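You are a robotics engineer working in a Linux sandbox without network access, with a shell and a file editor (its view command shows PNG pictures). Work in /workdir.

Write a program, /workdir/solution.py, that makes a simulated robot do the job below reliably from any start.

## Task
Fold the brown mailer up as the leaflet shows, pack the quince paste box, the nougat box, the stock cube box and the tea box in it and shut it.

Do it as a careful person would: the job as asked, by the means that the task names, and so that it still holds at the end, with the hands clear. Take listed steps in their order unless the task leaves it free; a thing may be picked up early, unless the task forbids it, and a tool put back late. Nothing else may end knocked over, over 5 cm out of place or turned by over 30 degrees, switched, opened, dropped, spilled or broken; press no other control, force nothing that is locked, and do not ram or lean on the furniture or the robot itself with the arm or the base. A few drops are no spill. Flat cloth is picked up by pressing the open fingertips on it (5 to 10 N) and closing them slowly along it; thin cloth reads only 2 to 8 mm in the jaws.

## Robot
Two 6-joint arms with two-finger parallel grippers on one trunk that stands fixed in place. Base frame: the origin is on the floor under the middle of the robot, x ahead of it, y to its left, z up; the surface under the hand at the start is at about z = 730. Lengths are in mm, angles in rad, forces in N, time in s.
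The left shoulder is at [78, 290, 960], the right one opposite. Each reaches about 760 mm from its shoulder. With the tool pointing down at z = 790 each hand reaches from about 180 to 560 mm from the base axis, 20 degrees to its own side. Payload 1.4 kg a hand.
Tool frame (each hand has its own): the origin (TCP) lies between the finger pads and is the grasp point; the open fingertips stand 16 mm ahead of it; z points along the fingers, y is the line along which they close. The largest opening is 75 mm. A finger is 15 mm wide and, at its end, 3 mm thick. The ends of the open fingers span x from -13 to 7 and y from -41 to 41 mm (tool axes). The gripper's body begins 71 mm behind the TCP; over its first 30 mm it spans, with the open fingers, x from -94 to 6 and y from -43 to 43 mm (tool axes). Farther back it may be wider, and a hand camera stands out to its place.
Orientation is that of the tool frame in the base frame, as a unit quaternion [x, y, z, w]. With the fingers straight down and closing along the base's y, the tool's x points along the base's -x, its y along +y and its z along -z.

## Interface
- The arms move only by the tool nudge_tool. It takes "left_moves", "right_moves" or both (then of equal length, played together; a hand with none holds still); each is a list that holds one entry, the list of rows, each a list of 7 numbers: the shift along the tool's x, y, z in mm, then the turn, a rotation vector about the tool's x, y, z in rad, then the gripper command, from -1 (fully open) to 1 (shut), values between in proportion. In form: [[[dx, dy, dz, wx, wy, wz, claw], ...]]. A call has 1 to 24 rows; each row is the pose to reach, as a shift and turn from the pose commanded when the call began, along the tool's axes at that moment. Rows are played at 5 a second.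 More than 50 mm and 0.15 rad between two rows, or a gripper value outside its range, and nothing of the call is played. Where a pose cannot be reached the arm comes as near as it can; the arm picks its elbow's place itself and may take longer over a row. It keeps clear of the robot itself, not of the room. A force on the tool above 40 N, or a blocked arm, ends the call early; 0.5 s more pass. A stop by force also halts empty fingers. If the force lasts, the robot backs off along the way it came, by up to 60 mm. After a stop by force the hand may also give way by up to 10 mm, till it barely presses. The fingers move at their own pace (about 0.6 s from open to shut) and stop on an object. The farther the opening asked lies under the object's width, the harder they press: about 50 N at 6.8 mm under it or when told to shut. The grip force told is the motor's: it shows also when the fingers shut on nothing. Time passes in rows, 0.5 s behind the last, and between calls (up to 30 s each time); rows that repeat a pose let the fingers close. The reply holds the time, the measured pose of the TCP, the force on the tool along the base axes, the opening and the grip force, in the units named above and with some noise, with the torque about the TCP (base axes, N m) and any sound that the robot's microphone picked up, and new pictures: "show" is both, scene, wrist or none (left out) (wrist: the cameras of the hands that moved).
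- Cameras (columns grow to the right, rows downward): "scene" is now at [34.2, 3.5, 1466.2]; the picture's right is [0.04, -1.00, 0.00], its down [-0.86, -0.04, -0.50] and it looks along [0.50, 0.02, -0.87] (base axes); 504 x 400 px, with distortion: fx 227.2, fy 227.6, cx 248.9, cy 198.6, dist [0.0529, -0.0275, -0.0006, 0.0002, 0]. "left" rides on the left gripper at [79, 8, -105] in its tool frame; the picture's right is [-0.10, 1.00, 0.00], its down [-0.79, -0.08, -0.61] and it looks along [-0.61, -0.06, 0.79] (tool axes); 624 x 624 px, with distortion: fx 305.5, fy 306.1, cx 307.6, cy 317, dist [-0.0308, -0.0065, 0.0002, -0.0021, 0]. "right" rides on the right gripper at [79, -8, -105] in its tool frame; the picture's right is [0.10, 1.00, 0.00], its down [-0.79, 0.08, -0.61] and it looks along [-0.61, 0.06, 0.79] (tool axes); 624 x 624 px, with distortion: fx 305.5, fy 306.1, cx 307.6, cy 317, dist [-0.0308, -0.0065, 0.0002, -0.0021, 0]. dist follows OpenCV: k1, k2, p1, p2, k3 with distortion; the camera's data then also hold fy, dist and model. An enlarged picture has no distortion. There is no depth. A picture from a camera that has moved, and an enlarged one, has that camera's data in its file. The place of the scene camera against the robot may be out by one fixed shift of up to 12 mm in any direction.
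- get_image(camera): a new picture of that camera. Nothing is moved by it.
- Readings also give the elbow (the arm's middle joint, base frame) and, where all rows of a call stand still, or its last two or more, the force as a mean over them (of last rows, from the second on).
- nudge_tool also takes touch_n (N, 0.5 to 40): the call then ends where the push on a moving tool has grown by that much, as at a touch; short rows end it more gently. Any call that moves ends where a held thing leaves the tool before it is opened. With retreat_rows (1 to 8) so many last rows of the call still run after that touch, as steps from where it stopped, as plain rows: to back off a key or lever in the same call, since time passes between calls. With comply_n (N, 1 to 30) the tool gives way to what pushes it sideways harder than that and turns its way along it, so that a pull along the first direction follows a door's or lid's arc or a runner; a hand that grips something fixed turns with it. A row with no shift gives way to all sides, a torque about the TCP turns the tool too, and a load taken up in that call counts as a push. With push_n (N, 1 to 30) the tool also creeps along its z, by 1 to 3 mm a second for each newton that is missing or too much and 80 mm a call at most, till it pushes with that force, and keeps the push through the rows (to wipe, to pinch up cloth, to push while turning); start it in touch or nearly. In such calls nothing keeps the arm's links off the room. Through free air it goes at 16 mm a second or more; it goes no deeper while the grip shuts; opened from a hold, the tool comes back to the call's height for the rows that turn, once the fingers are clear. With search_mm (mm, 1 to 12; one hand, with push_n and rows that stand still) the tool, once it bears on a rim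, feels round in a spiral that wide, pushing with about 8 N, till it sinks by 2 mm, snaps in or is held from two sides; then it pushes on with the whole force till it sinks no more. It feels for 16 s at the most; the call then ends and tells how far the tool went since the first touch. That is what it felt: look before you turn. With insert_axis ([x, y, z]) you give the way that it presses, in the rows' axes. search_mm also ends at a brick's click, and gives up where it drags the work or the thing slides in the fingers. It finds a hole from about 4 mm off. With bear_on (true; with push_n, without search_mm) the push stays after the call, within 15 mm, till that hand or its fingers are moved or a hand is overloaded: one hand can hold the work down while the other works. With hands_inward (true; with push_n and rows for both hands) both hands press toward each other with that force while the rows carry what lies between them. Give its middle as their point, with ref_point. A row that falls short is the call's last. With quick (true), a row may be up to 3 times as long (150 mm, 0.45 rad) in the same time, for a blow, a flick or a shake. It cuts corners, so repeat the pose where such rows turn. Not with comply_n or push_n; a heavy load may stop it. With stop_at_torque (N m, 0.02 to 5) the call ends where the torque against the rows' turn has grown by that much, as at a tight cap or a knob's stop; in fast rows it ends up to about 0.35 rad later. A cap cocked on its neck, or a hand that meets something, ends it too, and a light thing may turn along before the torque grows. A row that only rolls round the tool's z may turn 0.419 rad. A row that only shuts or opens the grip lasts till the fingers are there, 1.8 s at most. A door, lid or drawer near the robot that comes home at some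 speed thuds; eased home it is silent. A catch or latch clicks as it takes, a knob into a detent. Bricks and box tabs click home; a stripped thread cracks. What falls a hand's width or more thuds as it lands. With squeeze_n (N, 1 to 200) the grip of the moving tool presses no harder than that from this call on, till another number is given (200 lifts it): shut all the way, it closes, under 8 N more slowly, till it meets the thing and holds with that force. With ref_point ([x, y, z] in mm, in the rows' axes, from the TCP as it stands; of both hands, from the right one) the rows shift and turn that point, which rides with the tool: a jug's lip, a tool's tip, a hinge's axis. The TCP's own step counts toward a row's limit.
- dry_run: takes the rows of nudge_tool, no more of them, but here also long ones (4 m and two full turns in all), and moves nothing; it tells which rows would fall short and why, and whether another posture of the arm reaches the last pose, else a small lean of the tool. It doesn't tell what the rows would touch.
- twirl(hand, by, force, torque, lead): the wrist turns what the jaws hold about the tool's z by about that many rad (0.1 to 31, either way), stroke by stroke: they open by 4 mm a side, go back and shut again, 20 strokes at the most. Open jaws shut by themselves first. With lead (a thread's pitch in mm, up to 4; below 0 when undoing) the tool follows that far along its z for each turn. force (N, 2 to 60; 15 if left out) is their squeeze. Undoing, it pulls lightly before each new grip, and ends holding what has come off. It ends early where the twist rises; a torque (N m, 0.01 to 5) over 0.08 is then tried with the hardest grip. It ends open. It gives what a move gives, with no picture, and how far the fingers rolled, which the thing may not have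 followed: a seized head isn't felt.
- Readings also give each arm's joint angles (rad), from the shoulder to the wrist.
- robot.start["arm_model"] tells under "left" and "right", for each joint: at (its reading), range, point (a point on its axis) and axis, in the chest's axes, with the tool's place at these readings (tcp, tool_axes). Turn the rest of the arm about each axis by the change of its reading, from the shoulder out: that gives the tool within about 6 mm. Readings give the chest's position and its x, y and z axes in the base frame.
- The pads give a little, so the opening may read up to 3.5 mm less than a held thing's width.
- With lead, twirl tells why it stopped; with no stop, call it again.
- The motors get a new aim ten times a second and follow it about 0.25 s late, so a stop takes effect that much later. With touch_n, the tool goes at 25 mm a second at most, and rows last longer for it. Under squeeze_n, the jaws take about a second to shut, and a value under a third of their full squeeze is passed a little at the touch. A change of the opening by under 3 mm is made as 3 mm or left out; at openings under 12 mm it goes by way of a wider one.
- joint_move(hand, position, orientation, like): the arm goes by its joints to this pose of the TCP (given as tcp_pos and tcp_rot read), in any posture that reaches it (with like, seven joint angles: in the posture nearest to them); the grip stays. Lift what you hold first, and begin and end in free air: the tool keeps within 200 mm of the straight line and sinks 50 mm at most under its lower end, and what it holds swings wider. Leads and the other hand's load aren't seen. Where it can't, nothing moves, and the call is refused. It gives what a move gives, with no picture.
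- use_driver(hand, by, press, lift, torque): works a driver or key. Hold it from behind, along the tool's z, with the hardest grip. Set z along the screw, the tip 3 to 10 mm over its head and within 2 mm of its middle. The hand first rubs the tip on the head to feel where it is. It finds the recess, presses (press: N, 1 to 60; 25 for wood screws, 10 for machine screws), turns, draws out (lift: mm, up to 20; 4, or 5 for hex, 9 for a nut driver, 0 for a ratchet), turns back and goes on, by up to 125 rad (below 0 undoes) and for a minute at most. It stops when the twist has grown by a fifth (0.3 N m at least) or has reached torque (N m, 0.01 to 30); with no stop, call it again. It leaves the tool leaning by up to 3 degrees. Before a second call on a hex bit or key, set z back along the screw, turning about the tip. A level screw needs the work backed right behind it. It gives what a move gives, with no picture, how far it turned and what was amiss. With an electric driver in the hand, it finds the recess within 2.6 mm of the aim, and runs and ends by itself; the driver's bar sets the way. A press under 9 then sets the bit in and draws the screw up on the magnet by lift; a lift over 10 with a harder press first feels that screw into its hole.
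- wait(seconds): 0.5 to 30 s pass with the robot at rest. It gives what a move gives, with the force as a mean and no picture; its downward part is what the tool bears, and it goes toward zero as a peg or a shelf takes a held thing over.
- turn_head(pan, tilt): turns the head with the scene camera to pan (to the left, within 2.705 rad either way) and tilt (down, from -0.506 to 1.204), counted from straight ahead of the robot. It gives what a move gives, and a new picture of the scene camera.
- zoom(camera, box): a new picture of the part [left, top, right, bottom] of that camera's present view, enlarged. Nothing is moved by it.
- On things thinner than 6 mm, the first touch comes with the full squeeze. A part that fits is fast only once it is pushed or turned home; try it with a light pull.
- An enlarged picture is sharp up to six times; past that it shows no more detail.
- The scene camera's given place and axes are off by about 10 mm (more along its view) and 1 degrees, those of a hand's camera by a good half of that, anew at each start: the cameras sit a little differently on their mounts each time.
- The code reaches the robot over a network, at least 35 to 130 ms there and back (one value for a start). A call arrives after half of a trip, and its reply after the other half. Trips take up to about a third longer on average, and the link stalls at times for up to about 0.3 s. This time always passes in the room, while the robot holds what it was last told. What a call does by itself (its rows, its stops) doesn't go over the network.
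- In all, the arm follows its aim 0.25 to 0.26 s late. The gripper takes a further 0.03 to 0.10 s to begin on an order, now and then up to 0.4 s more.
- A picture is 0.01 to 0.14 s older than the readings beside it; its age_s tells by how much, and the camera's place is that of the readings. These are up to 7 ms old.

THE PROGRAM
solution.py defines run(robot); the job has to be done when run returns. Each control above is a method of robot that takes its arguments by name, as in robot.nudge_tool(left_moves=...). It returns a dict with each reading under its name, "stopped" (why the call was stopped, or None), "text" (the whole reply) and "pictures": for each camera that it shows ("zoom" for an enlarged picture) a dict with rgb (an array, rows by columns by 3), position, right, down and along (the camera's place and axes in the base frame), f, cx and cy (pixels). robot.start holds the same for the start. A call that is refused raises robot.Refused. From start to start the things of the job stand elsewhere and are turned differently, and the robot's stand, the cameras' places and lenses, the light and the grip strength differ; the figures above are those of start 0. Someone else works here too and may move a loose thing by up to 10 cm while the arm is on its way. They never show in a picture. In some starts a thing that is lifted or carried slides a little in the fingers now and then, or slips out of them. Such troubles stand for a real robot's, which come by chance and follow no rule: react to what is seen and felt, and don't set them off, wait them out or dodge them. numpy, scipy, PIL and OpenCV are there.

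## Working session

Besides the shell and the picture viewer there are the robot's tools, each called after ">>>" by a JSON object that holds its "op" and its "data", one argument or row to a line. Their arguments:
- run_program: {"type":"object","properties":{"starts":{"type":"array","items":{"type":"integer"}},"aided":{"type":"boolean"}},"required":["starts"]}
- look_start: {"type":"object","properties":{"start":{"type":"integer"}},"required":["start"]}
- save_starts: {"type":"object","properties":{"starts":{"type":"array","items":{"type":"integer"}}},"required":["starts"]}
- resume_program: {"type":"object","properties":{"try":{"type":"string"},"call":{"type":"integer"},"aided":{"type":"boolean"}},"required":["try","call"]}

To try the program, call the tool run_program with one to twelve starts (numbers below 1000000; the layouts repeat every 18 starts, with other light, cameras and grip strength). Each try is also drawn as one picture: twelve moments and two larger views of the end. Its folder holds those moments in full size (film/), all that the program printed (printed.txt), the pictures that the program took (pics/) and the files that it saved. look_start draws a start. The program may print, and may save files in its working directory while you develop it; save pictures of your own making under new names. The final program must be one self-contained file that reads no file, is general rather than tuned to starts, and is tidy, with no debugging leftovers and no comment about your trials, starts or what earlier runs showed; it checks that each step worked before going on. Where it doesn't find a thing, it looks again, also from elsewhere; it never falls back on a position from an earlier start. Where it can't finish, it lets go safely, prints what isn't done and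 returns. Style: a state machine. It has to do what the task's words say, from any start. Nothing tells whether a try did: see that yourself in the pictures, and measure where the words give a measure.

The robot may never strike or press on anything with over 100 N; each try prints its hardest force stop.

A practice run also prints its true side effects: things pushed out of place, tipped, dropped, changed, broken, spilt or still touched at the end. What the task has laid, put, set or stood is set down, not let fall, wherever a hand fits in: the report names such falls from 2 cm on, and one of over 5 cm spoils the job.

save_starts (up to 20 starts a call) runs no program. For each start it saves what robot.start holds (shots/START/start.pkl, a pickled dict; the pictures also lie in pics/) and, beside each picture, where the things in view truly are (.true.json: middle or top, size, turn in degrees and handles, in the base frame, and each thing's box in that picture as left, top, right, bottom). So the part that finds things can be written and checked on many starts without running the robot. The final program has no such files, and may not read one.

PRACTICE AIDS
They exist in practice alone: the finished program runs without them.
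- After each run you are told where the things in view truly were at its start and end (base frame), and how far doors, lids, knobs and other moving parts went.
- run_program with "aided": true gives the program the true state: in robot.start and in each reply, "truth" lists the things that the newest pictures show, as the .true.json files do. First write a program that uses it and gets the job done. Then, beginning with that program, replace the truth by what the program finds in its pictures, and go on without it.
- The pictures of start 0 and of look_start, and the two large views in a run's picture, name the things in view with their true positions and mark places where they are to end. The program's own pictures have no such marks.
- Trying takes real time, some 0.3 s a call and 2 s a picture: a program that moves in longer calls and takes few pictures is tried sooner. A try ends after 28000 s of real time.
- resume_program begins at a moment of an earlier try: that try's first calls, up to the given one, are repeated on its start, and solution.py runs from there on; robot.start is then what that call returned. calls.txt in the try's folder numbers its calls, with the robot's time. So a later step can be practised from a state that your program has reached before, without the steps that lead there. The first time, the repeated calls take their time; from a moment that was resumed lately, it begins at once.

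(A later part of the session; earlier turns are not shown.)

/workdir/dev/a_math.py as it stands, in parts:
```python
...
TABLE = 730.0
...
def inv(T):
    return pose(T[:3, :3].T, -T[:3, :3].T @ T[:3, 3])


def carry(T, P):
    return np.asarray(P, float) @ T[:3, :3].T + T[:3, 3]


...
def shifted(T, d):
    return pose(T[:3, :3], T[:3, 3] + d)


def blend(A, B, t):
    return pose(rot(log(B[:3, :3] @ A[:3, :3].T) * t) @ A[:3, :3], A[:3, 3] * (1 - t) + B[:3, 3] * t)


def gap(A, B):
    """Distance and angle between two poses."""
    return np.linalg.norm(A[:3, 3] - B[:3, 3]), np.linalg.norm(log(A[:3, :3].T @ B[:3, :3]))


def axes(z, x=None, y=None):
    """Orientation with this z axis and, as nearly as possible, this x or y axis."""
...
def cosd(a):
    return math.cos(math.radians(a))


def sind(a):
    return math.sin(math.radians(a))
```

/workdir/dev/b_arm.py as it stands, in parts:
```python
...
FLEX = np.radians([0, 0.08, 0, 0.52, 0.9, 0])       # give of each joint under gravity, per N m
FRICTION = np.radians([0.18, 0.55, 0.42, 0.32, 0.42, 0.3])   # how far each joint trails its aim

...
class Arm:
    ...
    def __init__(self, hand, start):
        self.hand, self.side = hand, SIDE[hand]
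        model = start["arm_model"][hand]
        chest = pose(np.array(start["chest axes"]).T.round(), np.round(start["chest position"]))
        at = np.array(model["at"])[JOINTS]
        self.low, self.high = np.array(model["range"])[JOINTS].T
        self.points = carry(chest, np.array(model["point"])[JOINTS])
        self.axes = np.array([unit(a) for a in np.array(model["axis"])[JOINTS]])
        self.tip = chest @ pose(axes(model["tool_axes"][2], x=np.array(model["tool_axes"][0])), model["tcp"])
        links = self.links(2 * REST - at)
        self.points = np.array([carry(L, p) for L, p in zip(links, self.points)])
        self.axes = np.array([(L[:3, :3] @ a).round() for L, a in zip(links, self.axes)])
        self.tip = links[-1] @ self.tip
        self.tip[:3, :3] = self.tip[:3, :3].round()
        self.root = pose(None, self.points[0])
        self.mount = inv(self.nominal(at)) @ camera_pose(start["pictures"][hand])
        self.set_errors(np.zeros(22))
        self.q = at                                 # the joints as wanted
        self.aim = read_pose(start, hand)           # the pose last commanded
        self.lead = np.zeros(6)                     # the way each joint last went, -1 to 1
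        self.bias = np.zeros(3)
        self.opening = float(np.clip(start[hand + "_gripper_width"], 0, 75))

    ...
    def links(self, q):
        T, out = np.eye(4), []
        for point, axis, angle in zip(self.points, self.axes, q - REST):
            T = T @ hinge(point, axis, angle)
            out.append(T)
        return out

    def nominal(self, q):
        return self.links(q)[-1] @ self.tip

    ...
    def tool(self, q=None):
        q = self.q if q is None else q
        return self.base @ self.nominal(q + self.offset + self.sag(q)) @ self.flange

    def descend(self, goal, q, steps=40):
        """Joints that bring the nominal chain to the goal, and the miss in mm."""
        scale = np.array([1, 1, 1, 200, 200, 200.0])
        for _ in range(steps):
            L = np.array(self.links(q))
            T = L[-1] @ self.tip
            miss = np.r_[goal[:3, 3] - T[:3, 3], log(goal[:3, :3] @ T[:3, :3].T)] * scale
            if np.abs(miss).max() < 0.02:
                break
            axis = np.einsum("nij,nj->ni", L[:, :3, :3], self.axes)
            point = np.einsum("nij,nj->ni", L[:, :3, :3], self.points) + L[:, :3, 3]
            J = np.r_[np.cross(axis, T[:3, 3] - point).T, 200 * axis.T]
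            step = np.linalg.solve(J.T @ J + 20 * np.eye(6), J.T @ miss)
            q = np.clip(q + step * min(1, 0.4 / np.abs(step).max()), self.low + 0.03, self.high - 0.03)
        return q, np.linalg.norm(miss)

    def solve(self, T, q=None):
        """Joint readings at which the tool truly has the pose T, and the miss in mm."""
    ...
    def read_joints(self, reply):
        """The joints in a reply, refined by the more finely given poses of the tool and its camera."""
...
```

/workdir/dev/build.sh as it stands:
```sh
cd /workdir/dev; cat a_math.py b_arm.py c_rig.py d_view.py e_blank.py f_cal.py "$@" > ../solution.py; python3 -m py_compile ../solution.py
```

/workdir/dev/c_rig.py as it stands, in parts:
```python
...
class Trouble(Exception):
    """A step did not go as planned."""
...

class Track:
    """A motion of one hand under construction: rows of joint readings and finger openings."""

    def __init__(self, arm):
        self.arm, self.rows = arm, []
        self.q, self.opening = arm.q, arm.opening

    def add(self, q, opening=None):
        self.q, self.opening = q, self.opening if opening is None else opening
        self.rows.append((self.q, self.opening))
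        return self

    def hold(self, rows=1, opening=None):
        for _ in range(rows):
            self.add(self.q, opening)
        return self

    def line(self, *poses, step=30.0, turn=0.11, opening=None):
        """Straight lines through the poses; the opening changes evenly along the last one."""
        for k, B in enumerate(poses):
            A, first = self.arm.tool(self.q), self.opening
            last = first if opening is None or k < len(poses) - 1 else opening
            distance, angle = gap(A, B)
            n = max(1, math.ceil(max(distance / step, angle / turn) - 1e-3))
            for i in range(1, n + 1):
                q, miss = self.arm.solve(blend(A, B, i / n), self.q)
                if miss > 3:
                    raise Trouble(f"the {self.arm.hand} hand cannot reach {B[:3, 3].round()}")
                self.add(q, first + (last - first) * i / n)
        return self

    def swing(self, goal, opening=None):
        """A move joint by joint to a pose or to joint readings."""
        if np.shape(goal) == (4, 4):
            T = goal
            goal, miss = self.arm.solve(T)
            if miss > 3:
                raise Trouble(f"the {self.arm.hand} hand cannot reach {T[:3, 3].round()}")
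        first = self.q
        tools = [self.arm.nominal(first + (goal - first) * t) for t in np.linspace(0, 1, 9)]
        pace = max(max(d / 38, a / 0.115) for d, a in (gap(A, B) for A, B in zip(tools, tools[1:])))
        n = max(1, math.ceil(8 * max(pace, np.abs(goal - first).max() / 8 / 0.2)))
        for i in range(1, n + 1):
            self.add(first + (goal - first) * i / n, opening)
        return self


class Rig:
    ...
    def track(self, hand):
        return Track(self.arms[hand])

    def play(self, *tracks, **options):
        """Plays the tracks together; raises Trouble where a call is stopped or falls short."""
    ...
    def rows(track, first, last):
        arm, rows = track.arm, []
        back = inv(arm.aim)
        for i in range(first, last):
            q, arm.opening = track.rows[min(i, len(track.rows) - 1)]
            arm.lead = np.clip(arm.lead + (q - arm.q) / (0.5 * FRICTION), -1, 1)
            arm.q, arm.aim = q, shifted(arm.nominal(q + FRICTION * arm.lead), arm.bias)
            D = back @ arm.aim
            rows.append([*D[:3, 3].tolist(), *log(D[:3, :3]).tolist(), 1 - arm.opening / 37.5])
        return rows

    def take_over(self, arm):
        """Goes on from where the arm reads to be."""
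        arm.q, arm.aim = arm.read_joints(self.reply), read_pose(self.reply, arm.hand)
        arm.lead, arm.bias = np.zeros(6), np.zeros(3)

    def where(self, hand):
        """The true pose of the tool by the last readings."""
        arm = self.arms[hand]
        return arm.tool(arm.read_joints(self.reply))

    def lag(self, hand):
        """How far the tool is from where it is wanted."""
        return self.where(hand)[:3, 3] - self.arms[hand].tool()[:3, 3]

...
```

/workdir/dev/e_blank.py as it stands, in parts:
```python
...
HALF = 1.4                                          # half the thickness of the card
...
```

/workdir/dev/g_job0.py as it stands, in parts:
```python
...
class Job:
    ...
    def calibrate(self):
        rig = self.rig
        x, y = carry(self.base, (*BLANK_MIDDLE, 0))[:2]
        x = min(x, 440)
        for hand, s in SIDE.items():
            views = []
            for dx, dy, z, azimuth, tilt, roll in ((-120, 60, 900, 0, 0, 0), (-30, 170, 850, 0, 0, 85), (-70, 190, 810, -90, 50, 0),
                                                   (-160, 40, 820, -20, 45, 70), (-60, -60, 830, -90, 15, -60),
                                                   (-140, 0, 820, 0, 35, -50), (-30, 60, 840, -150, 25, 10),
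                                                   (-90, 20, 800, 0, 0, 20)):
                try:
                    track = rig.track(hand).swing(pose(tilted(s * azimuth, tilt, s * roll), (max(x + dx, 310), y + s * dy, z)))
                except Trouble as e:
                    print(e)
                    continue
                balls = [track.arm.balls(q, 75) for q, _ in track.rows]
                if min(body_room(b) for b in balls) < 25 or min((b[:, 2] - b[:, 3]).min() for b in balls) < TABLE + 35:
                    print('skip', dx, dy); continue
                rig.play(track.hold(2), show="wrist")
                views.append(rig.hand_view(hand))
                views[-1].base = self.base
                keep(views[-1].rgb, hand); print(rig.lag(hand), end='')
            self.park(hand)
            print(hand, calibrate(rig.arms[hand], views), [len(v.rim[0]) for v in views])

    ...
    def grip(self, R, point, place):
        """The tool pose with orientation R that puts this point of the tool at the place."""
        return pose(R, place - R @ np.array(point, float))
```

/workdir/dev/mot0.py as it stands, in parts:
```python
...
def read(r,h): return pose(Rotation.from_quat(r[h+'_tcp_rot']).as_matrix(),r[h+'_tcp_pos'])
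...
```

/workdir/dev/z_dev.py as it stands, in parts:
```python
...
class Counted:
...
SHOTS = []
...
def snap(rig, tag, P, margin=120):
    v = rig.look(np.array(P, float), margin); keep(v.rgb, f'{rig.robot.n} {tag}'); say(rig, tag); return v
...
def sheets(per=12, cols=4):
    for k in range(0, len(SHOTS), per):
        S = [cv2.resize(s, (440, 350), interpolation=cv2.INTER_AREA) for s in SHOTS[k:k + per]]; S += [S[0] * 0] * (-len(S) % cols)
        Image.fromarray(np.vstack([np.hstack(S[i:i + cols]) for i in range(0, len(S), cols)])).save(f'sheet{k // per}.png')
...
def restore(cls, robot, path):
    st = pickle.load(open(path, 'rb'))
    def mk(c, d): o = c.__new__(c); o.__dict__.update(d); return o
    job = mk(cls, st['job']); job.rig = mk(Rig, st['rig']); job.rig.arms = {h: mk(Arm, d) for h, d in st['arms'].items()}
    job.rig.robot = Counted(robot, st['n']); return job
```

```bash
cd /workdir; head -20 runs/009_start11/printed.txt
```

```text
[-4.5 -2.7 18.9] [-3.1, 2.9, 10.5]
===== 75 60 6 10
above [227.2  -0.1   9.2] [-0.7, 0.2, 1.0] [-4.5 -2.8 19. ] [23] 75 above [392.0, 9.0, 731.0] -80.0 0 
down [226.7  -0.5   1.4] [1.1, -1.1, 5.9] [-4.4 -2.8 18.9] [25] 75 down [392.0, 9.0, 731.0] -80.0 0 
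push [224.7  -0.1   1.4] [-0.2, -4.1, 5.5] [-4.4 -2.8 18.9] [27] 75 push [392.0, 9.0, 731.0] -80.0 0 
up3 [213.6  -1.2   3.3] [-1.4, -2.2, -0.3] [-4.4 -2.8 19. ] [29] 75 up3 [392.0, 9.0, 731.0] -80.0 0 
up8 [213.4  -0.8   4.8] [0.3, -1.2, -1.2] [-4.4 -2.8 19. ] [31] 75 up8 [392.0, 9.0, 731.0] -80.0 0 Router=1
up16 [213.1  -1.3  13.4] [1.1, -1.6, -2.2] [-4.4 -2.8 18.9] [33] 75 up16 [392.0, 9.0, 731.0] -80.0 0 Rinner=1 Router=4 Rtop=2
out [235.7  -0.3  19.2] [1.0, 0.7, -1.2] [-4.3 -2.8 18.9] [35] 75 out [392.0, 9.0, 731.0] -80.0 0 Rinner=1 Rtop=1
===== 60 40 6 10
above [227.1   0.2   9. ] [-0.4, 0.0, 1.3] [-4.3 -2.9 18.9] [38] 60 above [392.0, 9.0, 731.0] -80.0 0 Rinner=1 Rtop=1
down [226.6   0.6   2.5] [-0.4, -2.4, 5.3] [-4.3 -2.9 18.9] [40] 60 down [392.0, 9.0, 731.0] -80.0 0 Rinner=1 Rtop=1
push [213.8   4.6   2.7] [2.0, -3.2, 4.8] [-4.3 -2.9 18.9] [42] 60 push [392.0, 9.0, 731.0] -80.0 0 Rinner=1 Rtop=1
up3 [213.1   3.3   3.6] [2.6, -1.1, 0.0] [-4.3 -2.9 18.9] [44] 60 up3 [392.0, 9.0, 731.0] -80.0 0 Rinner=1 Rtop=1
up8 [212.7   2.2   4.2] [1.8, -1.8, -0.9] [-4.3 -2.9 18.9] [46] 60 up8 [392.0, 9.0, 731.0] -80.0 0 Rinner=1 Rtop=1
up16 [212.2   0.6  12.4] [1.2, -1.1, -0.9] [-4.2 -2.9 18.9] [48] 60 up16 [392.0, 9.0, 731.0] -80.0 0 Rinner=2 Router=4 Rtop=2
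out [236.3  -1.5  19.4] [-2.1, -0.2, 0.7] [-4.2 -2.9 18.9] [50] 60 out [392.0, 9.0, 731.0] -80.0 0 Rinner=1 Rtop=1
===== 45 30 8 18
above [227.   -1.8   8.3] [-0.2, -0.3, 0.6] [-4.2 -3.  18.9] [53] 45 above [392.0, 9.0, 731.0] -80.0 0 Rinner=1 Rtop=1
down [226.5  -2.9   2.8] [-2.6, -1.2, 5.6] [-4.2 -3.  18.9] [55] 45 down [392.0, 9.0, 731.0] -80.0 0 Rinner=1 Rtop=1
```

View /workdir/runs/009_start11/sheet0.png

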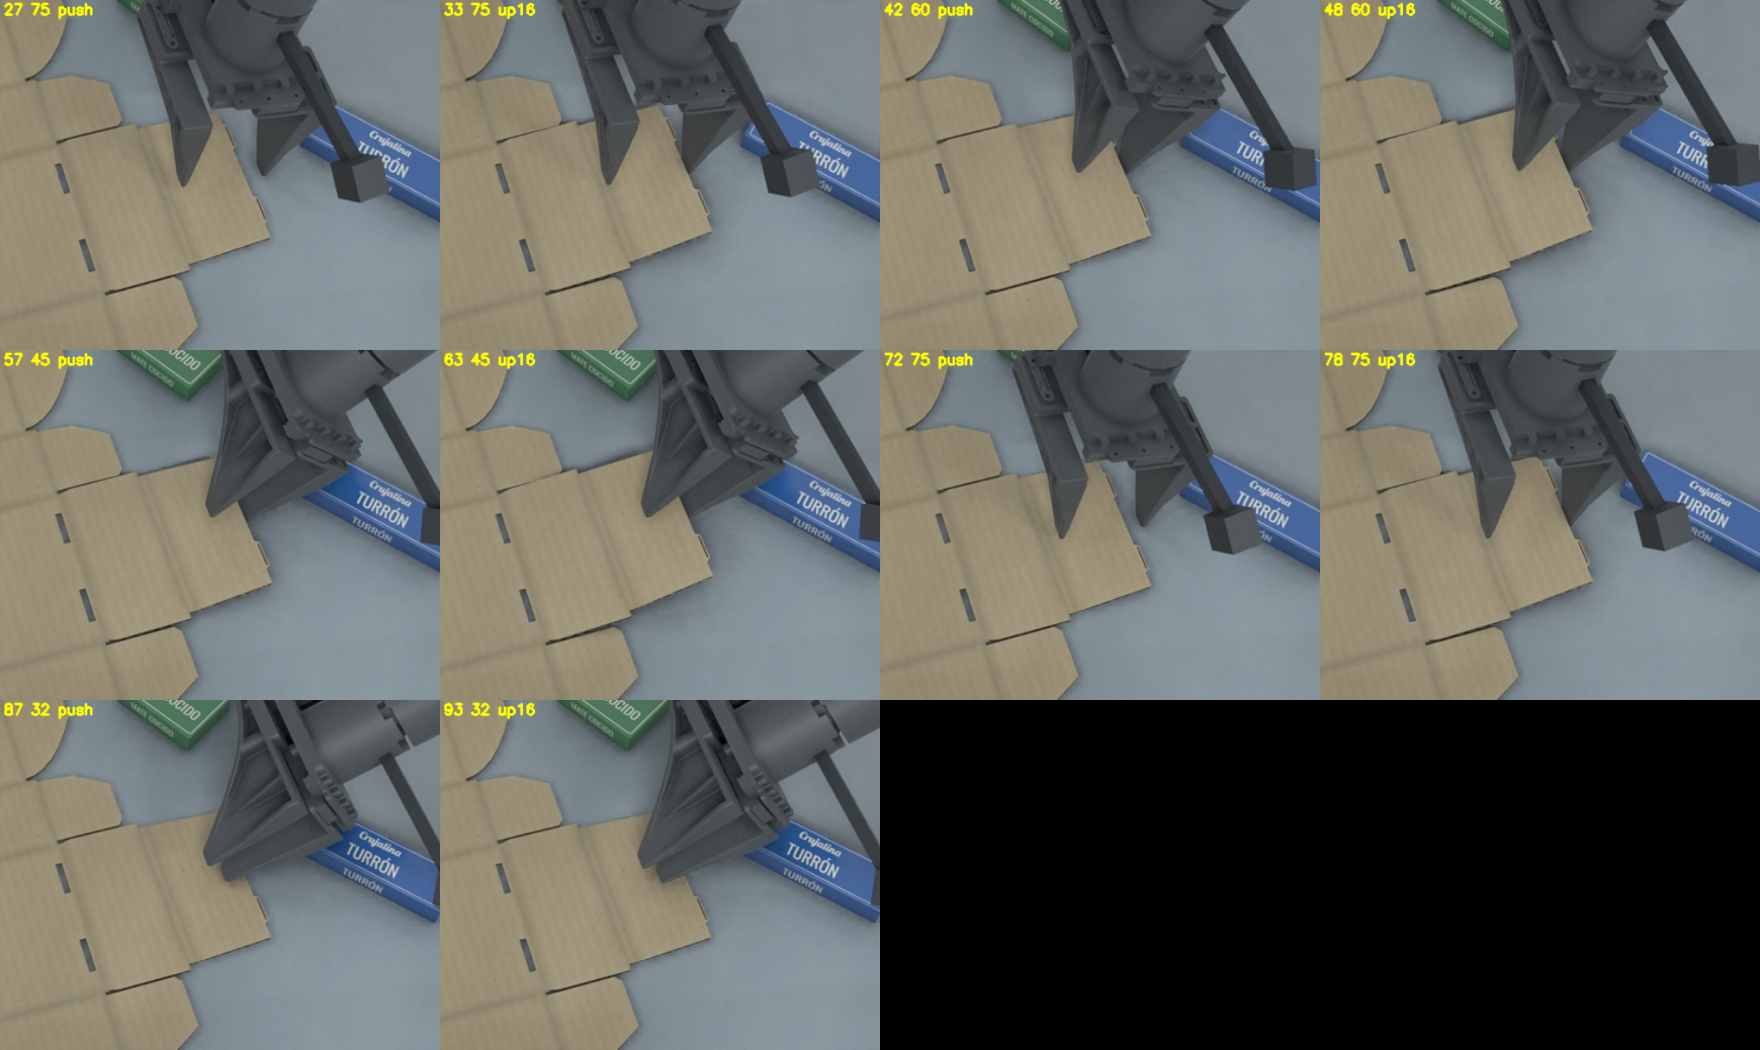

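```bash
cd /workdir/dev; cat > x4.py <<'EOF'
def run(robot):
    job = restore(Job, robot, '/workdir/runs/008_start11/ck_cal.pkl'); rig = job.rig
    try:
        at, way = job.at, job.way
        R = axes(way(0.6, -0.1, -1), x=way(0, -1, 0))
        pin = lambda w: job.grip(R, (0, 0, 16), at(-55, 30, w))
        rig.play(rig.track('left').swing(pin(60), 0).line(pin(12), step=15).hold(2))
        rig.play(rig.track('left').line(pin(-16), step=4).hold(2)); print(rig.lag('left'), rig.reply['left_contact_force'])
        a, W = 68, 50
        R = axes(way(0, cosd(a), -sind(a)), x=way(1, 0, 0)); low = -np.sign(R[2, 1])
        tip = lambda v, w: job.grip(R, (0, low * (W / 2), 16), at(50, v, w))
        arc = lambda th, r: (-56.5 - r * cosd(th), HALF + r * sind(th))
        def go(tag, *P, step=3, pic=False):
            rig.play(rig.track('right').line(*[tip(*p) for p in P], step=step).hold(2))
            T = inv(job.base) @ rig.where('right'); print(tag, carry(T, (0, low * (W / 2), 16)) + [0, 0, HALF], rig.reply['right_contact_force'], rig.lag('left'), end=' ')
            snap(rig, f'{tag}', at(0, -56, 10), 110)
            if not pic: SHOTS.pop()
        rig.play(rig.track('right').swing(tip(-122, 40), W))
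        go('above', (-119, 8), step=12)
        go('down', (-119, -3))
        go('push', (-104, -3), pic=True)
        go('up', arc(0, 47), arc(10, 47), arc(20, 47), pic=True)
        go('30', arc(30, 47))
        go('45', arc(45, 45), pic=True)
        go('rel', (-115, 10))
        go('60', (-90, 15), (-75, 20), pic=True)
        go('rel', (-115, 10))
        go('90', (-80, 20), (-58, 35), pic=True)
        go('rel', (-115, 20), pic=True)
        rig.reply = rig.robot.wait(seconds=30); snap(rig, 'wait', at(0, -56, 10), 110); SHOTS.pop()
        rig.play(rig.track('right').line(tip(-125, 90)).hold(4, 0)); W = 0
        R = axes(way(0, 0.1, -1), x=way(1, 0, 0))
        go('pre', (-120, 80), (-120, 30), step=15)
        for th in (105, 120, 135, 150, 170):
            go(f'{th}', (-80, 35), *[arc(t - 6, 42) for t in np.linspace(80, th, 6)], step=6, pic=True)
            go('rel', arc(100, 50), (-100, 45), step=8)
        rig.reply = rig.robot.wait(seconds=10); snap(rig, 'wait', at(0, -56, 10), 110)
        for k in range(3):
            rig.reply = rig.robot.wait(seconds=30); snap(rig, 'wait', at(0, -56, 10), 110); SHOTS.pop()
    finally:
        sheets()
EOF
sh build.sh g_job0.py z_dev.py x4.py
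```

```text
(no output)
```

>>> {"op": "resume_program", "data": {
  "try": "008_start11",
  "call": 18,
  "aided": true
}}

```text
start 11: the program ran to its end; ended at 279 s after 58 calls; force stops 0; side effects: ob box is still touched; picture: runs/010_start11/film.png
truly, at the start (base frame, mm): brown mailer middle [392.0, 9.0, 731.0], turned -80.0 degrees; quince paste box middle [584.0, 423.0, 739.0], turned 153.0 degrees; brown mailer inside top [396.0, 10.0, 733.0], turned -80.0 degrees; nougat box middle [426.0, -305.0, 739.0], turned -129.0 degrees; stock cube box middle [591.0, 259.0, 739.0], turned -99.0 degrees; tea box middle [580.0, -180.0, 739.0], turned -139.0 degrees; brown mailer left inner wall middle [360.0, 197.0, 731.0], turned to 0.0 degrees (shut 90.0, open 0.0); brown mailer left wall top middle [365.0, 166.0, 731.0], turned to 0.0 degrees (shut 90.0, open 0.0); brown mailer left outer wall middle [370.0, 135.0, 731.0], turned to -0.0 degrees (shut 90.0, open 0.0); brown mailer left front ear middle [289.0, 113.0, 731.0], turned to -0.0 degrees (shut 90.0, open 0.0); brown mailer left back ear middle [454.0, 142.0, 731.0], turned to 0.0 degrees (shut 90.0, open 0.0); brown mailer right front ear middle [330.0, -123.0, 731.0], turned to -0.0 degrees (shut 90.0, open 0.0); brown mailer front wall middle [309.0, -5.0, 731.0], turned to 0.0 degrees (shut 90.0, open 0.0); brown mailer right outer wall middle [414.0, -116.0, 731.0], turned to -0.0 degrees (shut 90.0, open 0.0); brown mailer left lid wing middle [541.0, 145.0, 731.0], turned to 0.0 degrees (shut 90.0, open 0.0); brown mailer right wall top middle [419.0, -147.0, 731.0], turned to 0.0 degrees (shut 90.0, open 0.0)
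truly, at the end (base frame, mm): brown mailer middle [398.0, 0.0, 731.0], turned -79.0 degrees; quince paste box middle [584.0, 423.0, 739.0], turned 153.0 degrees; brown mailer inside top [402.0, 1.0, 733.0], turned -79.0 degrees; stock cube box middle [591.0, 259.0, 739.0], turned -99.0 degrees; tea box middle [580.0, -180.0, 739.0], turned -139.0 degrees; brown mailer left outer wall middle [374.0, 125.0, 732.0], turned to 0.0 degrees (shut 90.0, open 0.0); brown mailer front wall middle [315.0, -16.0, 732.0], turned to 0.0 degrees (shut 90.0, open 0.0); brown mailer left back ear middle [458.0, 133.0, 732.0], turned to 0.0 degrees (shut 90.0, open 0.0); brown mailer back wall middle [482.0, 16.0, 731.0], turned to 0.0 degrees (shut 90.0, open 0.0); brown mailer left wall top middle [368.0, 156.0, 732.0], turned to -0.0 degrees (shut 90.0, open 0.0); brown mailer right front ear middle [338.0, -133.0, 732.0], turned to -0.0 degrees (shut 90.0, open 0.0); brown mailer left front ear middle [293.0, 102.0, 732.0], turned to 0.0 degrees (shut 90.0, open 0.0); brown mailer left inner wall middle [363.0, 187.0, 732.0], turned to -0.0 degrees (shut 90.0, open 0.0); brown mailer left lid wing middle [544.0, 138.0, 732.0], turned to 0.0 degrees (shut 90.0, open 0.0); brown mailer right outer wall middle [422.0, -125.0, 732.0], turned to 0.0 degrees (shut 90.0, open 0.0); brown mailer lid middle [563.0, 31.0, 732.0], turned to -0.0 degrees (shut 90.0, open 0.0)
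truly, parts that move: brown mailer left inner wall turns from 90 (shut) to 0 (open) degrees: 0 at the start, 0 to 0 on the way, -0 at the end; brown mailer left wall top turns from 90 (shut) to 0 (open) degrees: 0 at the start, 0 to 0 on the way, -0 at the end; brown mailer left outer wall turns from 90 (shut) to 0 (open) degrees: -0 at the start, -0 to -0 on the way, 0 at the end; brown mailer left front ear turns from 90 (shut) to 0 (open) degrees: -0 at the start, -0 to -0 on the way, 0 at the end; brown mailer left back ear turns from 90 (shut) to 0 (open) degrees: 0 at the start, 0 to 0 on the way, 0 at the end; brown mailer right front ear turns from 90 (shut) to 0 (open) degrees: -0 at the start, -0 to -0 on the way, -0 at the end; brown mailer front wall turns from 90 (shut) to 0 (open) degrees: 0 at the start, 0 to 0 on the way, 0 at the end; brown mailer right outer wall turns from 90 (shut) to 0 (open) degrees: -0 at the start, -0 to -0 on the way, 0 at the end
[-1.3 -5.6 19.4] [-1.8, 2.3, 8.9]
above [  50.6 -119.8    8.3] [-1.3, 0.8, 1.2] [-1.1 -5.9 19.4] [23] above [395.0, 4.0, 731.0] -80.0 0 
down [  51.1 -120.1    1.9] [-1.2, -0.6, 5.4] [-1.  -6.  19.4] [25] down [395.0, 4.0, 731.0] -80.0 0 
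push [  51.3 -118.7    1.8] [-6.1, -2.6, 6.6] [-0.9 -6.  19.3] [27] push [395.0, 4.0, 731.0] -80.0 0 
up [  48.3 -104.5   15.9] [0.1, 0.4, -1.7] [ 0.1 -7.  19.3] [29] up [397.0, 3.0, 731.0] -79.0 0 
30 [  48.4 -100.1   24.1] [-0.2, 0.0, -1.2] [ 0.1 -7.  19.2] [31] 30 [397.0, 3.0, 731.0] -79.0 0 
45 [ 49.3 -90.8  32.3] [0.5, 1.1, -1.8] [ 0.1 -7.  19.2] [33] 45 [397.0, 3.0, 731.0] -79.0 0 
rel [  52.  -116.2   10. ] [0.2, 0.6, 0.6] [ 0.1 -7.1 19.2] [35] rel [397.0, 2.0, 731.0] -79.0 0 
60 [ 50.7 -75.9  20.5] [-1.4, -2.5, 0.9] [ 0.2 -7.2 19.2] [37] 60 [397.0, 2.0, 731.0] -79.0 0 
rel [  51.2 -116.     8.7] [1.4, 1.6, -1.5] [ 0.2 -7.2 19.2] [39] rel [397.0, 2.0, 731.0] -79.0 0 
90 [ 49.1 -58.3  35. ] [-1.4, -1.5, 0.8] [ 0.2 -7.3 19.2] [41] 90 [397.0, 2.0, 731.0] -79.0 0 
rel [  51.9 -115.6   18.5] [0.9, 1.5, -0.8] [ 0.3 -7.4 19.2] [43] rel [397.0, 2.0, 731.0] -79.0 0 
[45] wait [397.0, 2.0, 731.0] -79.0 0 
pre [  50.  -121.3   30.3] [-0.6, 0.6, 0.9] [ 0.5 -7.6 19.4] [48] pre [397.0, 2.0, 731.0] -79.0 0 
105 [ 50.3 -51.9  42.7] [-1.5, -1.7, -0.3] [ 0.5 -7.6 19.4] [50] 105 [397.0, 2.0, 731.0] -79.0 0 
rel [  51.3 -101.3   44.1] [2.1, 1.7, -1.3] [ 0.6 -7.6 19.4] [52] rel [397.0, 2.0, 731.0] -79.0 0 
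120 [ 51.  -39.5  41. ] [-0.3, -1.2, 1.4] [ 0.7 -7.7 19.4] [54] 120 [397.0, 2.0, 731.0] -79.0 0 
rel [  52.4 -100.5   44.2] [1.6, 0.9, -1.2] [ 0.6 -7.7 19.4] [56] rel [398.0, 1.0, 731.0] -79.0 0 
135 [ 50.1 -29.4  33.5] [-1.7, -0.8, 1.1] [ 0.6 -7.8 19.4] [58] 135 [398.0, 1.0, 731.0] -79.0 0 
rel [  51.3 -101.1   44.2] [0.6, 2.7, -0.9] [ 0.6 -7.8 19.4] [60] rel [398.0, 1.0, 731.0] -79.0 0 
150 [ 49.2 -21.2  26.6] [-1.3, -1.3, -0.8] [ 0.7 -7.9 19.4] [62] 150 [398.0, 1.0, 731.0] -79.0 0 
rel [  49.9 -100.9   43.7] [1.0, 0.8, 0.2] [ 0.8 -8.  19.3] [64] rel [398.0, 1.0, 731.0] -79.0 0 
170 [ 48.8 -15.8  13.9] [-0.2, -1.2, 0.2] [ 0.8 -8.  19.3] [66] 170 [398.0, 1.0, 731.0] -79.0 0 
rel [  53.2 -100.7   41.6] [1.4, 2.0, -0.6] [ 0.9 -8.  19.2] [68] rel [398.0, 1.0, 731.0] -79.0 0 
[70] wait [398.0, 1.0, 731.0] -79.0 0 
[72] wait [398.0, 1.0, 731.0] -79.0 0 
[74] wait [398.0, 0.0, 731.0] -79.0 0 
[76] wait [398.0, 0.0, 731.0] -79.0 0
```

```bash
cd /workdir/dev; cat > x5.py <<'EOF'
def run(robot):
    job = restore(Job, robot, '/workdir/runs/008_start11/ck_cal.pkl'); rig = job.rig
    at, way = job.at, job.way
    out = []
    for hand, R, P in (('left', axes((0.1, -0.6, -1), x=np.array([-1., 0, 0])), (400, 330, TABLE)), ('right', axes((0.4, 0, -1), x=np.array([0, -1., 0])), (290, -250, TABLE))):
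        arm = rig.arms[hand]
        pin = lambda d: job.grip(R, (0, 0, 16), np.array(P) + d)
        rig.play(rig.track(hand).swing(pin((0, 0, 60)), 0).line(pin((0, 0, 10)), step=15).hold(2))
        for d in ((0, 0, -5), (0, 0, -15), (0, 0, -30), (10, 0, -30), (-10, 0, -30), (0, 10, -30), (0, -10, -30), (0, 0, -30), (0, 0, -15), (0, 0, -5), (0, 0, 0), (0, 0, 3), (0, 0, 10)):
            r = rig.play(rig.track(hand).line(pin(d), step=4).hold(4))
            q = arm.read_joints(r); qc = arm.descend(arm.aim, arm.q)[0]
            L = np.array(arm.links(q)); T = L[-1] @ arm.tip
            axis = np.einsum("nij,nj->ni", L[:, :3, :3], arm.axes); point = np.einsum("nij,nj->ni", L[:, :3, :3], arm.points) + L[:, :3, 3]
            J = np.r_[np.cross(axis, T[:3, 3] - point).T / 1000, axis.T]
            tau = J.T @ np.r_[r[hand + '_contact_force'], r[hand + '_moment']]
            out.append((hand, q, qc, tau))
            print(d, rig.lag(hand), r[hand + '_contact_force'], r[hand + '_moment'], np.degrees(q - qc).round(2).tolist(), tau.round(2).tolist())
        rig.play(rig.track(hand).line(pin((0, 0, 60))))
    pickle.dump(out, open('out.pkl', 'wb'))
    for j in range(6):
        d = np.array([o[1][j] - o[2][j] for o in out]); t = np.array([o[3][j] for o in out])
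        c = np.polyfit(d, t, 1); print(j, c.round(2).tolist(), np.std(t - np.polyval(c, d)).round(3))
EOF
sh build.sh g_job0.py z_dev.py x5.py
```

```text
(no output)
```

>>> {"op": "resume_program", "data": {
  "try": "008_start11",
  "call": 18
}}

```text
start 11: the program crashed; ended at 95 s after 18 calls; force stops 1, the hardest at 51 N; side effects: none; picture: runs/011_start11/film.png
truly, at the start (base frame, mm): brown mailer middle [392.0, 9.0, 731.0], turned -80.0 degrees; quince paste box middle [584.0, 423.0, 739.0], turned 153.0 degrees; brown mailer inside top [396.0, 10.0, 733.0], turned -80.0 degrees; nougat box middle [426.0, -305.0, 739.0], turned -129.0 degrees; stock cube box middle [591.0, 259.0, 739.0], turned -99.0 degrees; tea box middle [580.0, -180.0, 739.0], turned -139.0 degrees; brown mailer left inner wall middle [360.0, 197.0, 731.0], turned to 0.0 degrees (shut 90.0, open 0.0); brown mailer left wall top middle [365.0, 166.0, 731.0], turned to 0.0 degrees (shut 90.0, open 0.0); brown mailer left outer wall middle [370.0, 135.0, 731.0], turned to -0.0 degrees (shut 90.0, open 0.0); brown mailer left front ear middle [289.0, 113.0, 731.0], turned to -0.0 degrees (shut 90.0, open 0.0); brown mailer left back ear middle [454.0, 142.0, 731.0], turned to 0.0 degrees (shut 90.0, open 0.0); brown mailer right front ear middle [330.0, -123.0, 731.0], turned to -0.0 degrees (shut 90.0, open 0.0); brown mailer front wall middle [309.0, -5.0, 731.0], turned to 0.0 degrees (shut 90.0, open 0.0); brown mailer right outer wall middle [414.0, -116.0, 731.0], turned to -0.0 degrees (shut 90.0, open 0.0); brown mailer left lid wing middle [541.0, 145.0, 731.0], turned to 0.0 degrees (shut 90.0, open 0.0); brown mailer right wall top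 middle [419.0, -147.0, 731.0], turned to 0.0 degrees (shut 90.0, open 0.0)
truly, at the end (base frame, mm): brown mailer middle [392.0, 9.0, 731.0], turned -80.0 degrees; quince paste box middle [584.0, 423.0, 739.0], turned 153.0 degrees; brown mailer inside top [396.0, 10.0, 733.0], turned -80.0 degrees; nougat box middle [426.0, -305.0, 739.0], turned -129.0 degrees; stock cube box middle [591.0, 259.0, 739.0], turned -99.0 degrees; tea box middle [580.0, -180.0, 739.0], turned -139.0 degrees; brown mailer right front ear middle [330.0, -123.0, 731.0], turned to -0.0 degrees (shut 90.0, open 0.0); brown mailer right inner wall middle [425.0, -178.0, 731.0], turned to 0.0 degrees (shut 90.0, open 0.0); brown mailer left inner wall middle [360.0, 197.0, 731.0], turned to 0.0 degrees (shut 90.0, open 0.0); brown mailer right wall top middle [419.0, -147.0, 731.0], turned to 0.0 degrees (shut 90.0, open 0.0); brown mailer right outer wall middle [414.0, -116.0, 731.0], turned to -0.0 degrees (shut 90.0, open 0.0); brown mailer left wall top middle [365.0, 166.0, 731.0], turned to 0.0 degrees (shut 90.0, open 0.0); brown mailer left back ear middle [454.0, 142.0, 731.0], turned to 0.0 degrees (shut 90.0, open 0.0); brown mailer left outer wall middle [370.0, 135.0, 731.0], turned to -0.0 degrees (shut 90.0, open 0.0); brown mailer front wall middle [309.0, -5.0, 731.0], turned to 0.0 degrees (shut 90.0, open 0.0); brown mailer left lid wing middle [541.0, 145.0, 731.0], turned to 0.0 degrees (shut 90.0, open 0.0)
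truly, parts that move: brown mailer left inner wall turns from 90 (shut) to 0 (open) degrees: 0 at the start, 0 to 0 on the way, 0 at the end; brown mailer left wall top turns from 90 (shut) to 0 (open) degrees: 0 at the start, 0 to 0 on the way, 0 at the end; brown mailer left outer wall turns from 90 (shut) to 0 (open) degrees: -0 at the start, -0 to -0 on the way, -0 at the end; brown mailer left front ear turns from 90 (shut) to 0 (open) degrees: -0 at the start, -0 to -0 on the way, -0 at the end; brown mailer left back ear turns from 90 (shut) to 0 (open) degrees: 0 at the start, 0 to 0 on the way, 0 at the end; brown mailer right front ear turns from 90 (shut) to 0 (open) degrees: -0 at the start, -0 to -0 on the way, -0 at the end; brown mailer front wall turns from 90 (shut) to 0 (open) degrees: 0 at the start, 0 to 0 on the way, 0 at the end; brown mailer right outer wall turns from 90 (shut) to 0 (open) degrees: -0 at the start, -0 to -0 on the way, -0 at the end
0, 0, -30) [-10.4   0.5  30.2] [-4.8, 4.8, 14.9] [-0.05, 0.0, -0.01] [-1.68, -3.64, -0.38, 7.65, -1.23, 0.42] [-1.77, -3.89, -0.43, 1.72, -0.23, 0.16]
(-10, 0, -30) [ 7.5  1.4 30.5] [0.2, 5.6, 15.0] [-0.05, 0.14, 0.0] [-1.05, -3.05, -1.75, 5.11, -2.78, 1.16] [-1.84, -4.86, -2.41, 0.57, -0.44, 0.23]
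(0, 10, -30) [-1.6 -7.8 29.5] [-2.6, 1.3, 12.5] [-0.01, 0.07, -0.02] [-0.39, -3.46, -0.37, 5.74, -3.65, 1.73] [-0.52, -3.28, -0.47, 1.37, -0.64, 0.28]
(0, -10, -30) [-1.1  9.2 31. ] [-0.2, 10.4, 16.5] [-0.06, 0.13, -0.05] [-2.29, -3.34, -1.53, 6.72, -0.43, 0.57] [-3.4, -5.6, -3.05, 0.43, 0.19, 0.02]
(0, 0, -30) [-1.2  0.8 30.5] [-1.8, 2.7, 14.6] [-0.01, 0.16, -0.04] [-0.81, -3.88, -1.02, 6.49, -1.38, 1.49] [-0.92, -4.12, -1.14, 1.29, -0.58, 0.29]
(0, 0, -15) [-1.1  0.7 17. ] [1.0, 3.7, 5.7] [-0.05, 0.1, 0.04] [-0.86, -1.15, -0.78, 3.37, -1.49, 1.15] [-1.22, -2.1, -1.41, -0.01, -0.0, 0.09]
(0, 0, -5) [-1.5  0.5  7.7] [1.3, 3.3, 2.4] [-0.1, 0.08, 0.0] [-0.63, -0.13, -0.37, 1.4, -1.08, 0.69] [-1.04, -1.13, -1.1, -0.25, 0.14, -0.02]
(0, 0, 0) [-1.8  0.3  3.2] [0.1, 1.3, 0.8] [-0.05, 0.02, 0.04] [-0.53, 0.62, -0.48, 0.95, -0.9, 0.5] [-0.47, -0.32, -0.27, -0.03, 0.07, 0.02]
(0, 0, 3) [-1.4 -1.6  0.5] [2.3, 0.9, -0.9] [-0.05, 0.01, 0.02] [-0.14, 1.05, -0.53, 0.6, -0.79, 0.48] [-0.23, -0.23, -0.86, -0.57, 0.02, -0.03]
(0, 0, 10) [-0.7 -0.8 -1.1] [0.8, 0.1, -0.7] [0.01, -0.02, 0.02] [-0.23, 1.13, -0.19, -0.05, -0.79, 0.28] [-0.02, 0.03, -0.25, -0.24, 0.02, -0.01]
(0, 0, -5) [-2.2 -1.4  5.4] [-6.1, 2.0, 18.5] [0.17, 0.13, 0.07] [0.82, -2.44, 0.04, 2.0, 0.97, 0.3] [0.82, -2.69, -0.24, -0.07, 0.45, -0.08]
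   <36> stops so far: 1, the hardest at 51 N | stopped in row 4 (right hand): the force on the tool passed its limit at 51 N (the readings are from after the stop); the commanded pose is now the measured one
Traceback (most recent call last):
  File "solution.py", line 754, in run
    r = rig.play(rig.track(hand).line(pin(d), step=4).hold(4))
  File "solution.py", line 322, in play
    raise Trouble(f"a move was cut short: {self.reply['stopped'] or short[0]}")
<run_path>.Trouble: a move was cut short: stopped in row 4 (right hand): the force on the tool passed its limit at 51 N (the readings are from after the stop); the commanded pose is now the measured one
```

```bash
cd /workdir; cat runs/011_start11/printed.txt | head -4; python3 - <<'EOF'
import re, numpy as np
D=[];T=[]
for l in open('runs/011_start11/printed.txt'):
    if l.startswith('('):
        g=re.findall(r'\[([^\]]*)\]',l)
        D.append(np.radians(eval('['+g[3]+']')));T.append(eval('['+g[4]+']'))
D=np.array(D);T=np.array(T)
for j in range(6):
    c=np.polyfit(D[:,j],T[:,j],1); print(j,c.round(2),np.std(T[:,j]-np.polyval(c,D[:,j])).round(3))
EOF
cat runs/011_start11/calls.txt | tail -5 | cut -c1-400
```

```text
(0, 0, -5) [-1.7  0.1  7.2] [-1.7, 0.5, 6.2] [0.05, 0.0, -0.05] [-0.18, -1.74, -0.17, 1.5, 0.43, 0.12] [-0.18, -1.59, -0.16, 0.67, -0.23, 0.07]
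(0, 0, -15) [-1.4  0.5 16.4] [-0.6, 0.8, 9.8] [-0.01, 0.11, -0.06] [-0.5, -2.67, -0.64, 3.54, -0.2, 0.25] [-0.23, -2.81, -0.89, 0.78, -0.54, 0.2]
(0, 0, -30) [-1.2  0.9 30.2] [-2.6, 4.1, 17.1] [-0.02, 0.11, -0.04] [-1.11, -3.83, -1.23, 7.02, -1.41, 0.56] [-1.42, -4.86, -1.34, 1.47, -0.57, 0.27]
(10, 0, -30) [-10.4   0.5  30.2] [-4.8, 4.8, 14.9] [-0.05, 0.0, -0.01] [-1.68, -3.64, -0.38, 7.65, -1.23, 0.42] [-1.77, -3.89, -0.43, 1.72, -0.23, 0.16]
0 [7.679e+01 3.000e-02] 0.269
1 [52.64 -0.93] 0.682
2 [ 8.37e+01 -2.00e-02] 0.35
3 [13.34 -0.36] 0.373
4 [10.01  0.02] 0.266
5 [ 8.97 -0.  ] 0.1
32 86.5 s nudge_tool
33 87.4 s nudge_tool
34 92.0 s nudge_tool
35 94.2 s nudge_tool
36 95.5 s nudge_tool
```

```bash
cd /workdir/dev; python3 - <<'EOF'
import re
s=open('b_arm.py').read()
s=s.replace('''FRICTION = np.radians''','''STIFFNESS = np.array([80, 80, 80, 10, 10, 10.0])    # of the motors, in N m per rad
FRICTION = np.radians''')
s=s.replace('''        self.bias = np.zeros(3)
''','''        self.force = np.zeros(3)                    # the force that the fingertips are to exert
        self.sent = at                              # the joints last aimed at, friction aside
''')
s=s.replace('''    def descend(self''','''    def jacobian(self, L, at):
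        axis = np.einsum("nij,nj->ni", L[:, :3, :3], self.axes)
        point = np.einsum("nij,nj->ni", L[:, :3, :3], self.points) + L[:, :3, 3]
        return np.cross(axis, at - point).T, axis.T

    def strain(self, q, force):
        """How far the joints have to be aimed past q for the fingertips to exert this force."""
        if not force.any():
            return np.zeros(6)
        L = np.array(self.links(q))
        return self.jacobian(L, carry(L[-1] @ self.tip, (0, 0, 16)))[0].T @ force / 1000 / STIFFNESS

    def descend(self''')
s=s.replace('''            axis = np.einsum("nij,nj->ni", L[:, :3, :3], self.axes)
            point = np.einsum("nij,nj->ni", L[:, :3, :3], self.points) + L[:, :3, 3]
            J = np.r_[np.cross(axis, T[:3, 3] - point).T, 200 * axis.T]
''','''            J = np.vstack(self.jacobian(L, T[:3, 3])) * scale[:, None]
''')
open('b_arm.py','w').write(s)
s=open('c_rig.py').read()
a=s.index('class Track'); b=s.index('    def swing')
s=s[:a]+'''class Track:
    """A motion of one hand under construction: rows of joint readings, finger opening and fingertip force."""

    def __init__(self, arm):
        self.arm, self.rows = arm, []
        self.q, self.opening, self.force = arm.q, arm.opening, arm.force

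    def add(self, q, opening=None, force=None):
        self.q = q
        self.opening = self.opening if opening is None else opening
        self.force = self.force if force is None else np.array(force, float)
        self.rows.append((self.q, self.opening, self.force))
        return self

    def hold(self, rows=1, opening=None):
        for _ in range(rows):
            self.add(self.q, opening)
        return self

    def press(self, force, rows=3):
        """Changes the force evenly, staying in place."""
        for f in np.linspace(self.force, force, rows + 1)[1:]:
            self.add(self.q, force=f)
        return self

    def line(self, *poses, step=30.0, turn=0.11, opening=None, force=None):
        """Straight lines through the poses; the opening and the force change evenly along the first one."""
        for B in poses:
            A, first = self.arm.tool(self.q), np.r_[self.opening, self.force]
            last = np.r_[self.opening if opening is None else opening, self.force if force is None else force]
            distance, angle = gap(A, B)
            n = max(1, math.ceil(max(distance / step, angle / turn) - 1e-3))
            for i in range(1, n + 1):
                q, miss = self.arm.solve(blend(A, B, i / n), self.q)
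                if miss > 3:
                    raise Trouble(f"the {self.arm.hand} hand cannot reach {B[:3, 3].round()}")
                now = first + (last - first) * i / n
                self.add(q, now[0], now[1:])
        return self

'''+s[b:]
s=s.replace('''            q, arm.opening = track.rows[min(i, len(track.rows) - 1)]
            arm.lead = np.clip(arm.lead + (q - arm.q) / (0.5 * FRICTION), -1, 1)
            arm.q, arm.aim = q, shifted(arm.nominal(q + FRICTION * arm.lead), arm.bias)
''','''            arm.q, arm.opening, arm.force = track.rows[min(i, len(track.rows) - 1)]
            q = arm.q + arm.strain(arm.q, arm.force)
            arm.lead = np.clip(arm.lead + (q - arm.sent) / (0.5 * FRICTION), -1, 1)
            arm.sent, arm.aim = q, arm.nominal(q + FRICTION * arm.lead)
''')
s=s.replace("arm.lead, arm.bias = np.zeros(6), np.zeros(3)","arm.sent, arm.lead, arm.force = arm.q, np.zeros(6), np.zeros(3)")
open('c_rig.py','w').write(s)
s=open('g_job0.py').read()
s=s.replace("for q, _ in track.rows","for q, _, _ in track.rows")
open('g_job0.py','w').write(s)
s=open('z_dev.py').read()
s=s.replace("    job.rig.robot = Counted(robot, st['n']); return job","""    for a in job.rig.arms.values():
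        a.__dict__.setdefault('force', np.zeros(3)); a.__dict__.setdefault('sent', a.q)
    job.rig.robot = Counted(robot, st['n']); return job""")
open('z_dev.py','w').write(s)
s=open('x4.py').read()
s=s.replace("rig.play(rig.track('left').line(pin(-16), step=4).hold(2))","rig.play(rig.track('left').line(pin(3), step=3).press((0,0,-12)).hold(2))")
s=s.replace("def go(tag, *P, step=3, pic=False):","def go(tag, *P, step=3, pic=False, F=None):")
s=s.replace("rig.play(rig.track('right').line(*[tip(*p) for p in P], step=step).hold(2))","rig.play(rig.track('right').line(*[tip(*p) for p in P], step=step, force=F).hold(2))")
s=s.replace("""        go('down', (-119, -3))
        go('push', (-104, -3), pic=True)
        go('up', arc(0, 47), arc(10, 47), arc(20, 47), pic=True)
        go('30', arc(30, 47))
        go('45', arc(45, 45), pic=True)
""","""        go('down', (-119, 1), F=way(0,0,-1.5))
        go('push', (-112, 1), pic=True, F=way(0,4,-1.5), step=2)
        go('push', (-112, 1), F=way(0,5,0), step=2)
        go('up', arc(5, 55), arc(10, 55), arc(20, 54), pic=True, F=way(0,4,0))
        go('30', arc(30, 50), F=way(0,0,0))
        go('45', arc(45, 45), pic=True)
""")
open('x4.py','w').write(s)
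EOF
sh build.sh g_job0.py z_dev.py x4.py
```

```text
(no output)
```

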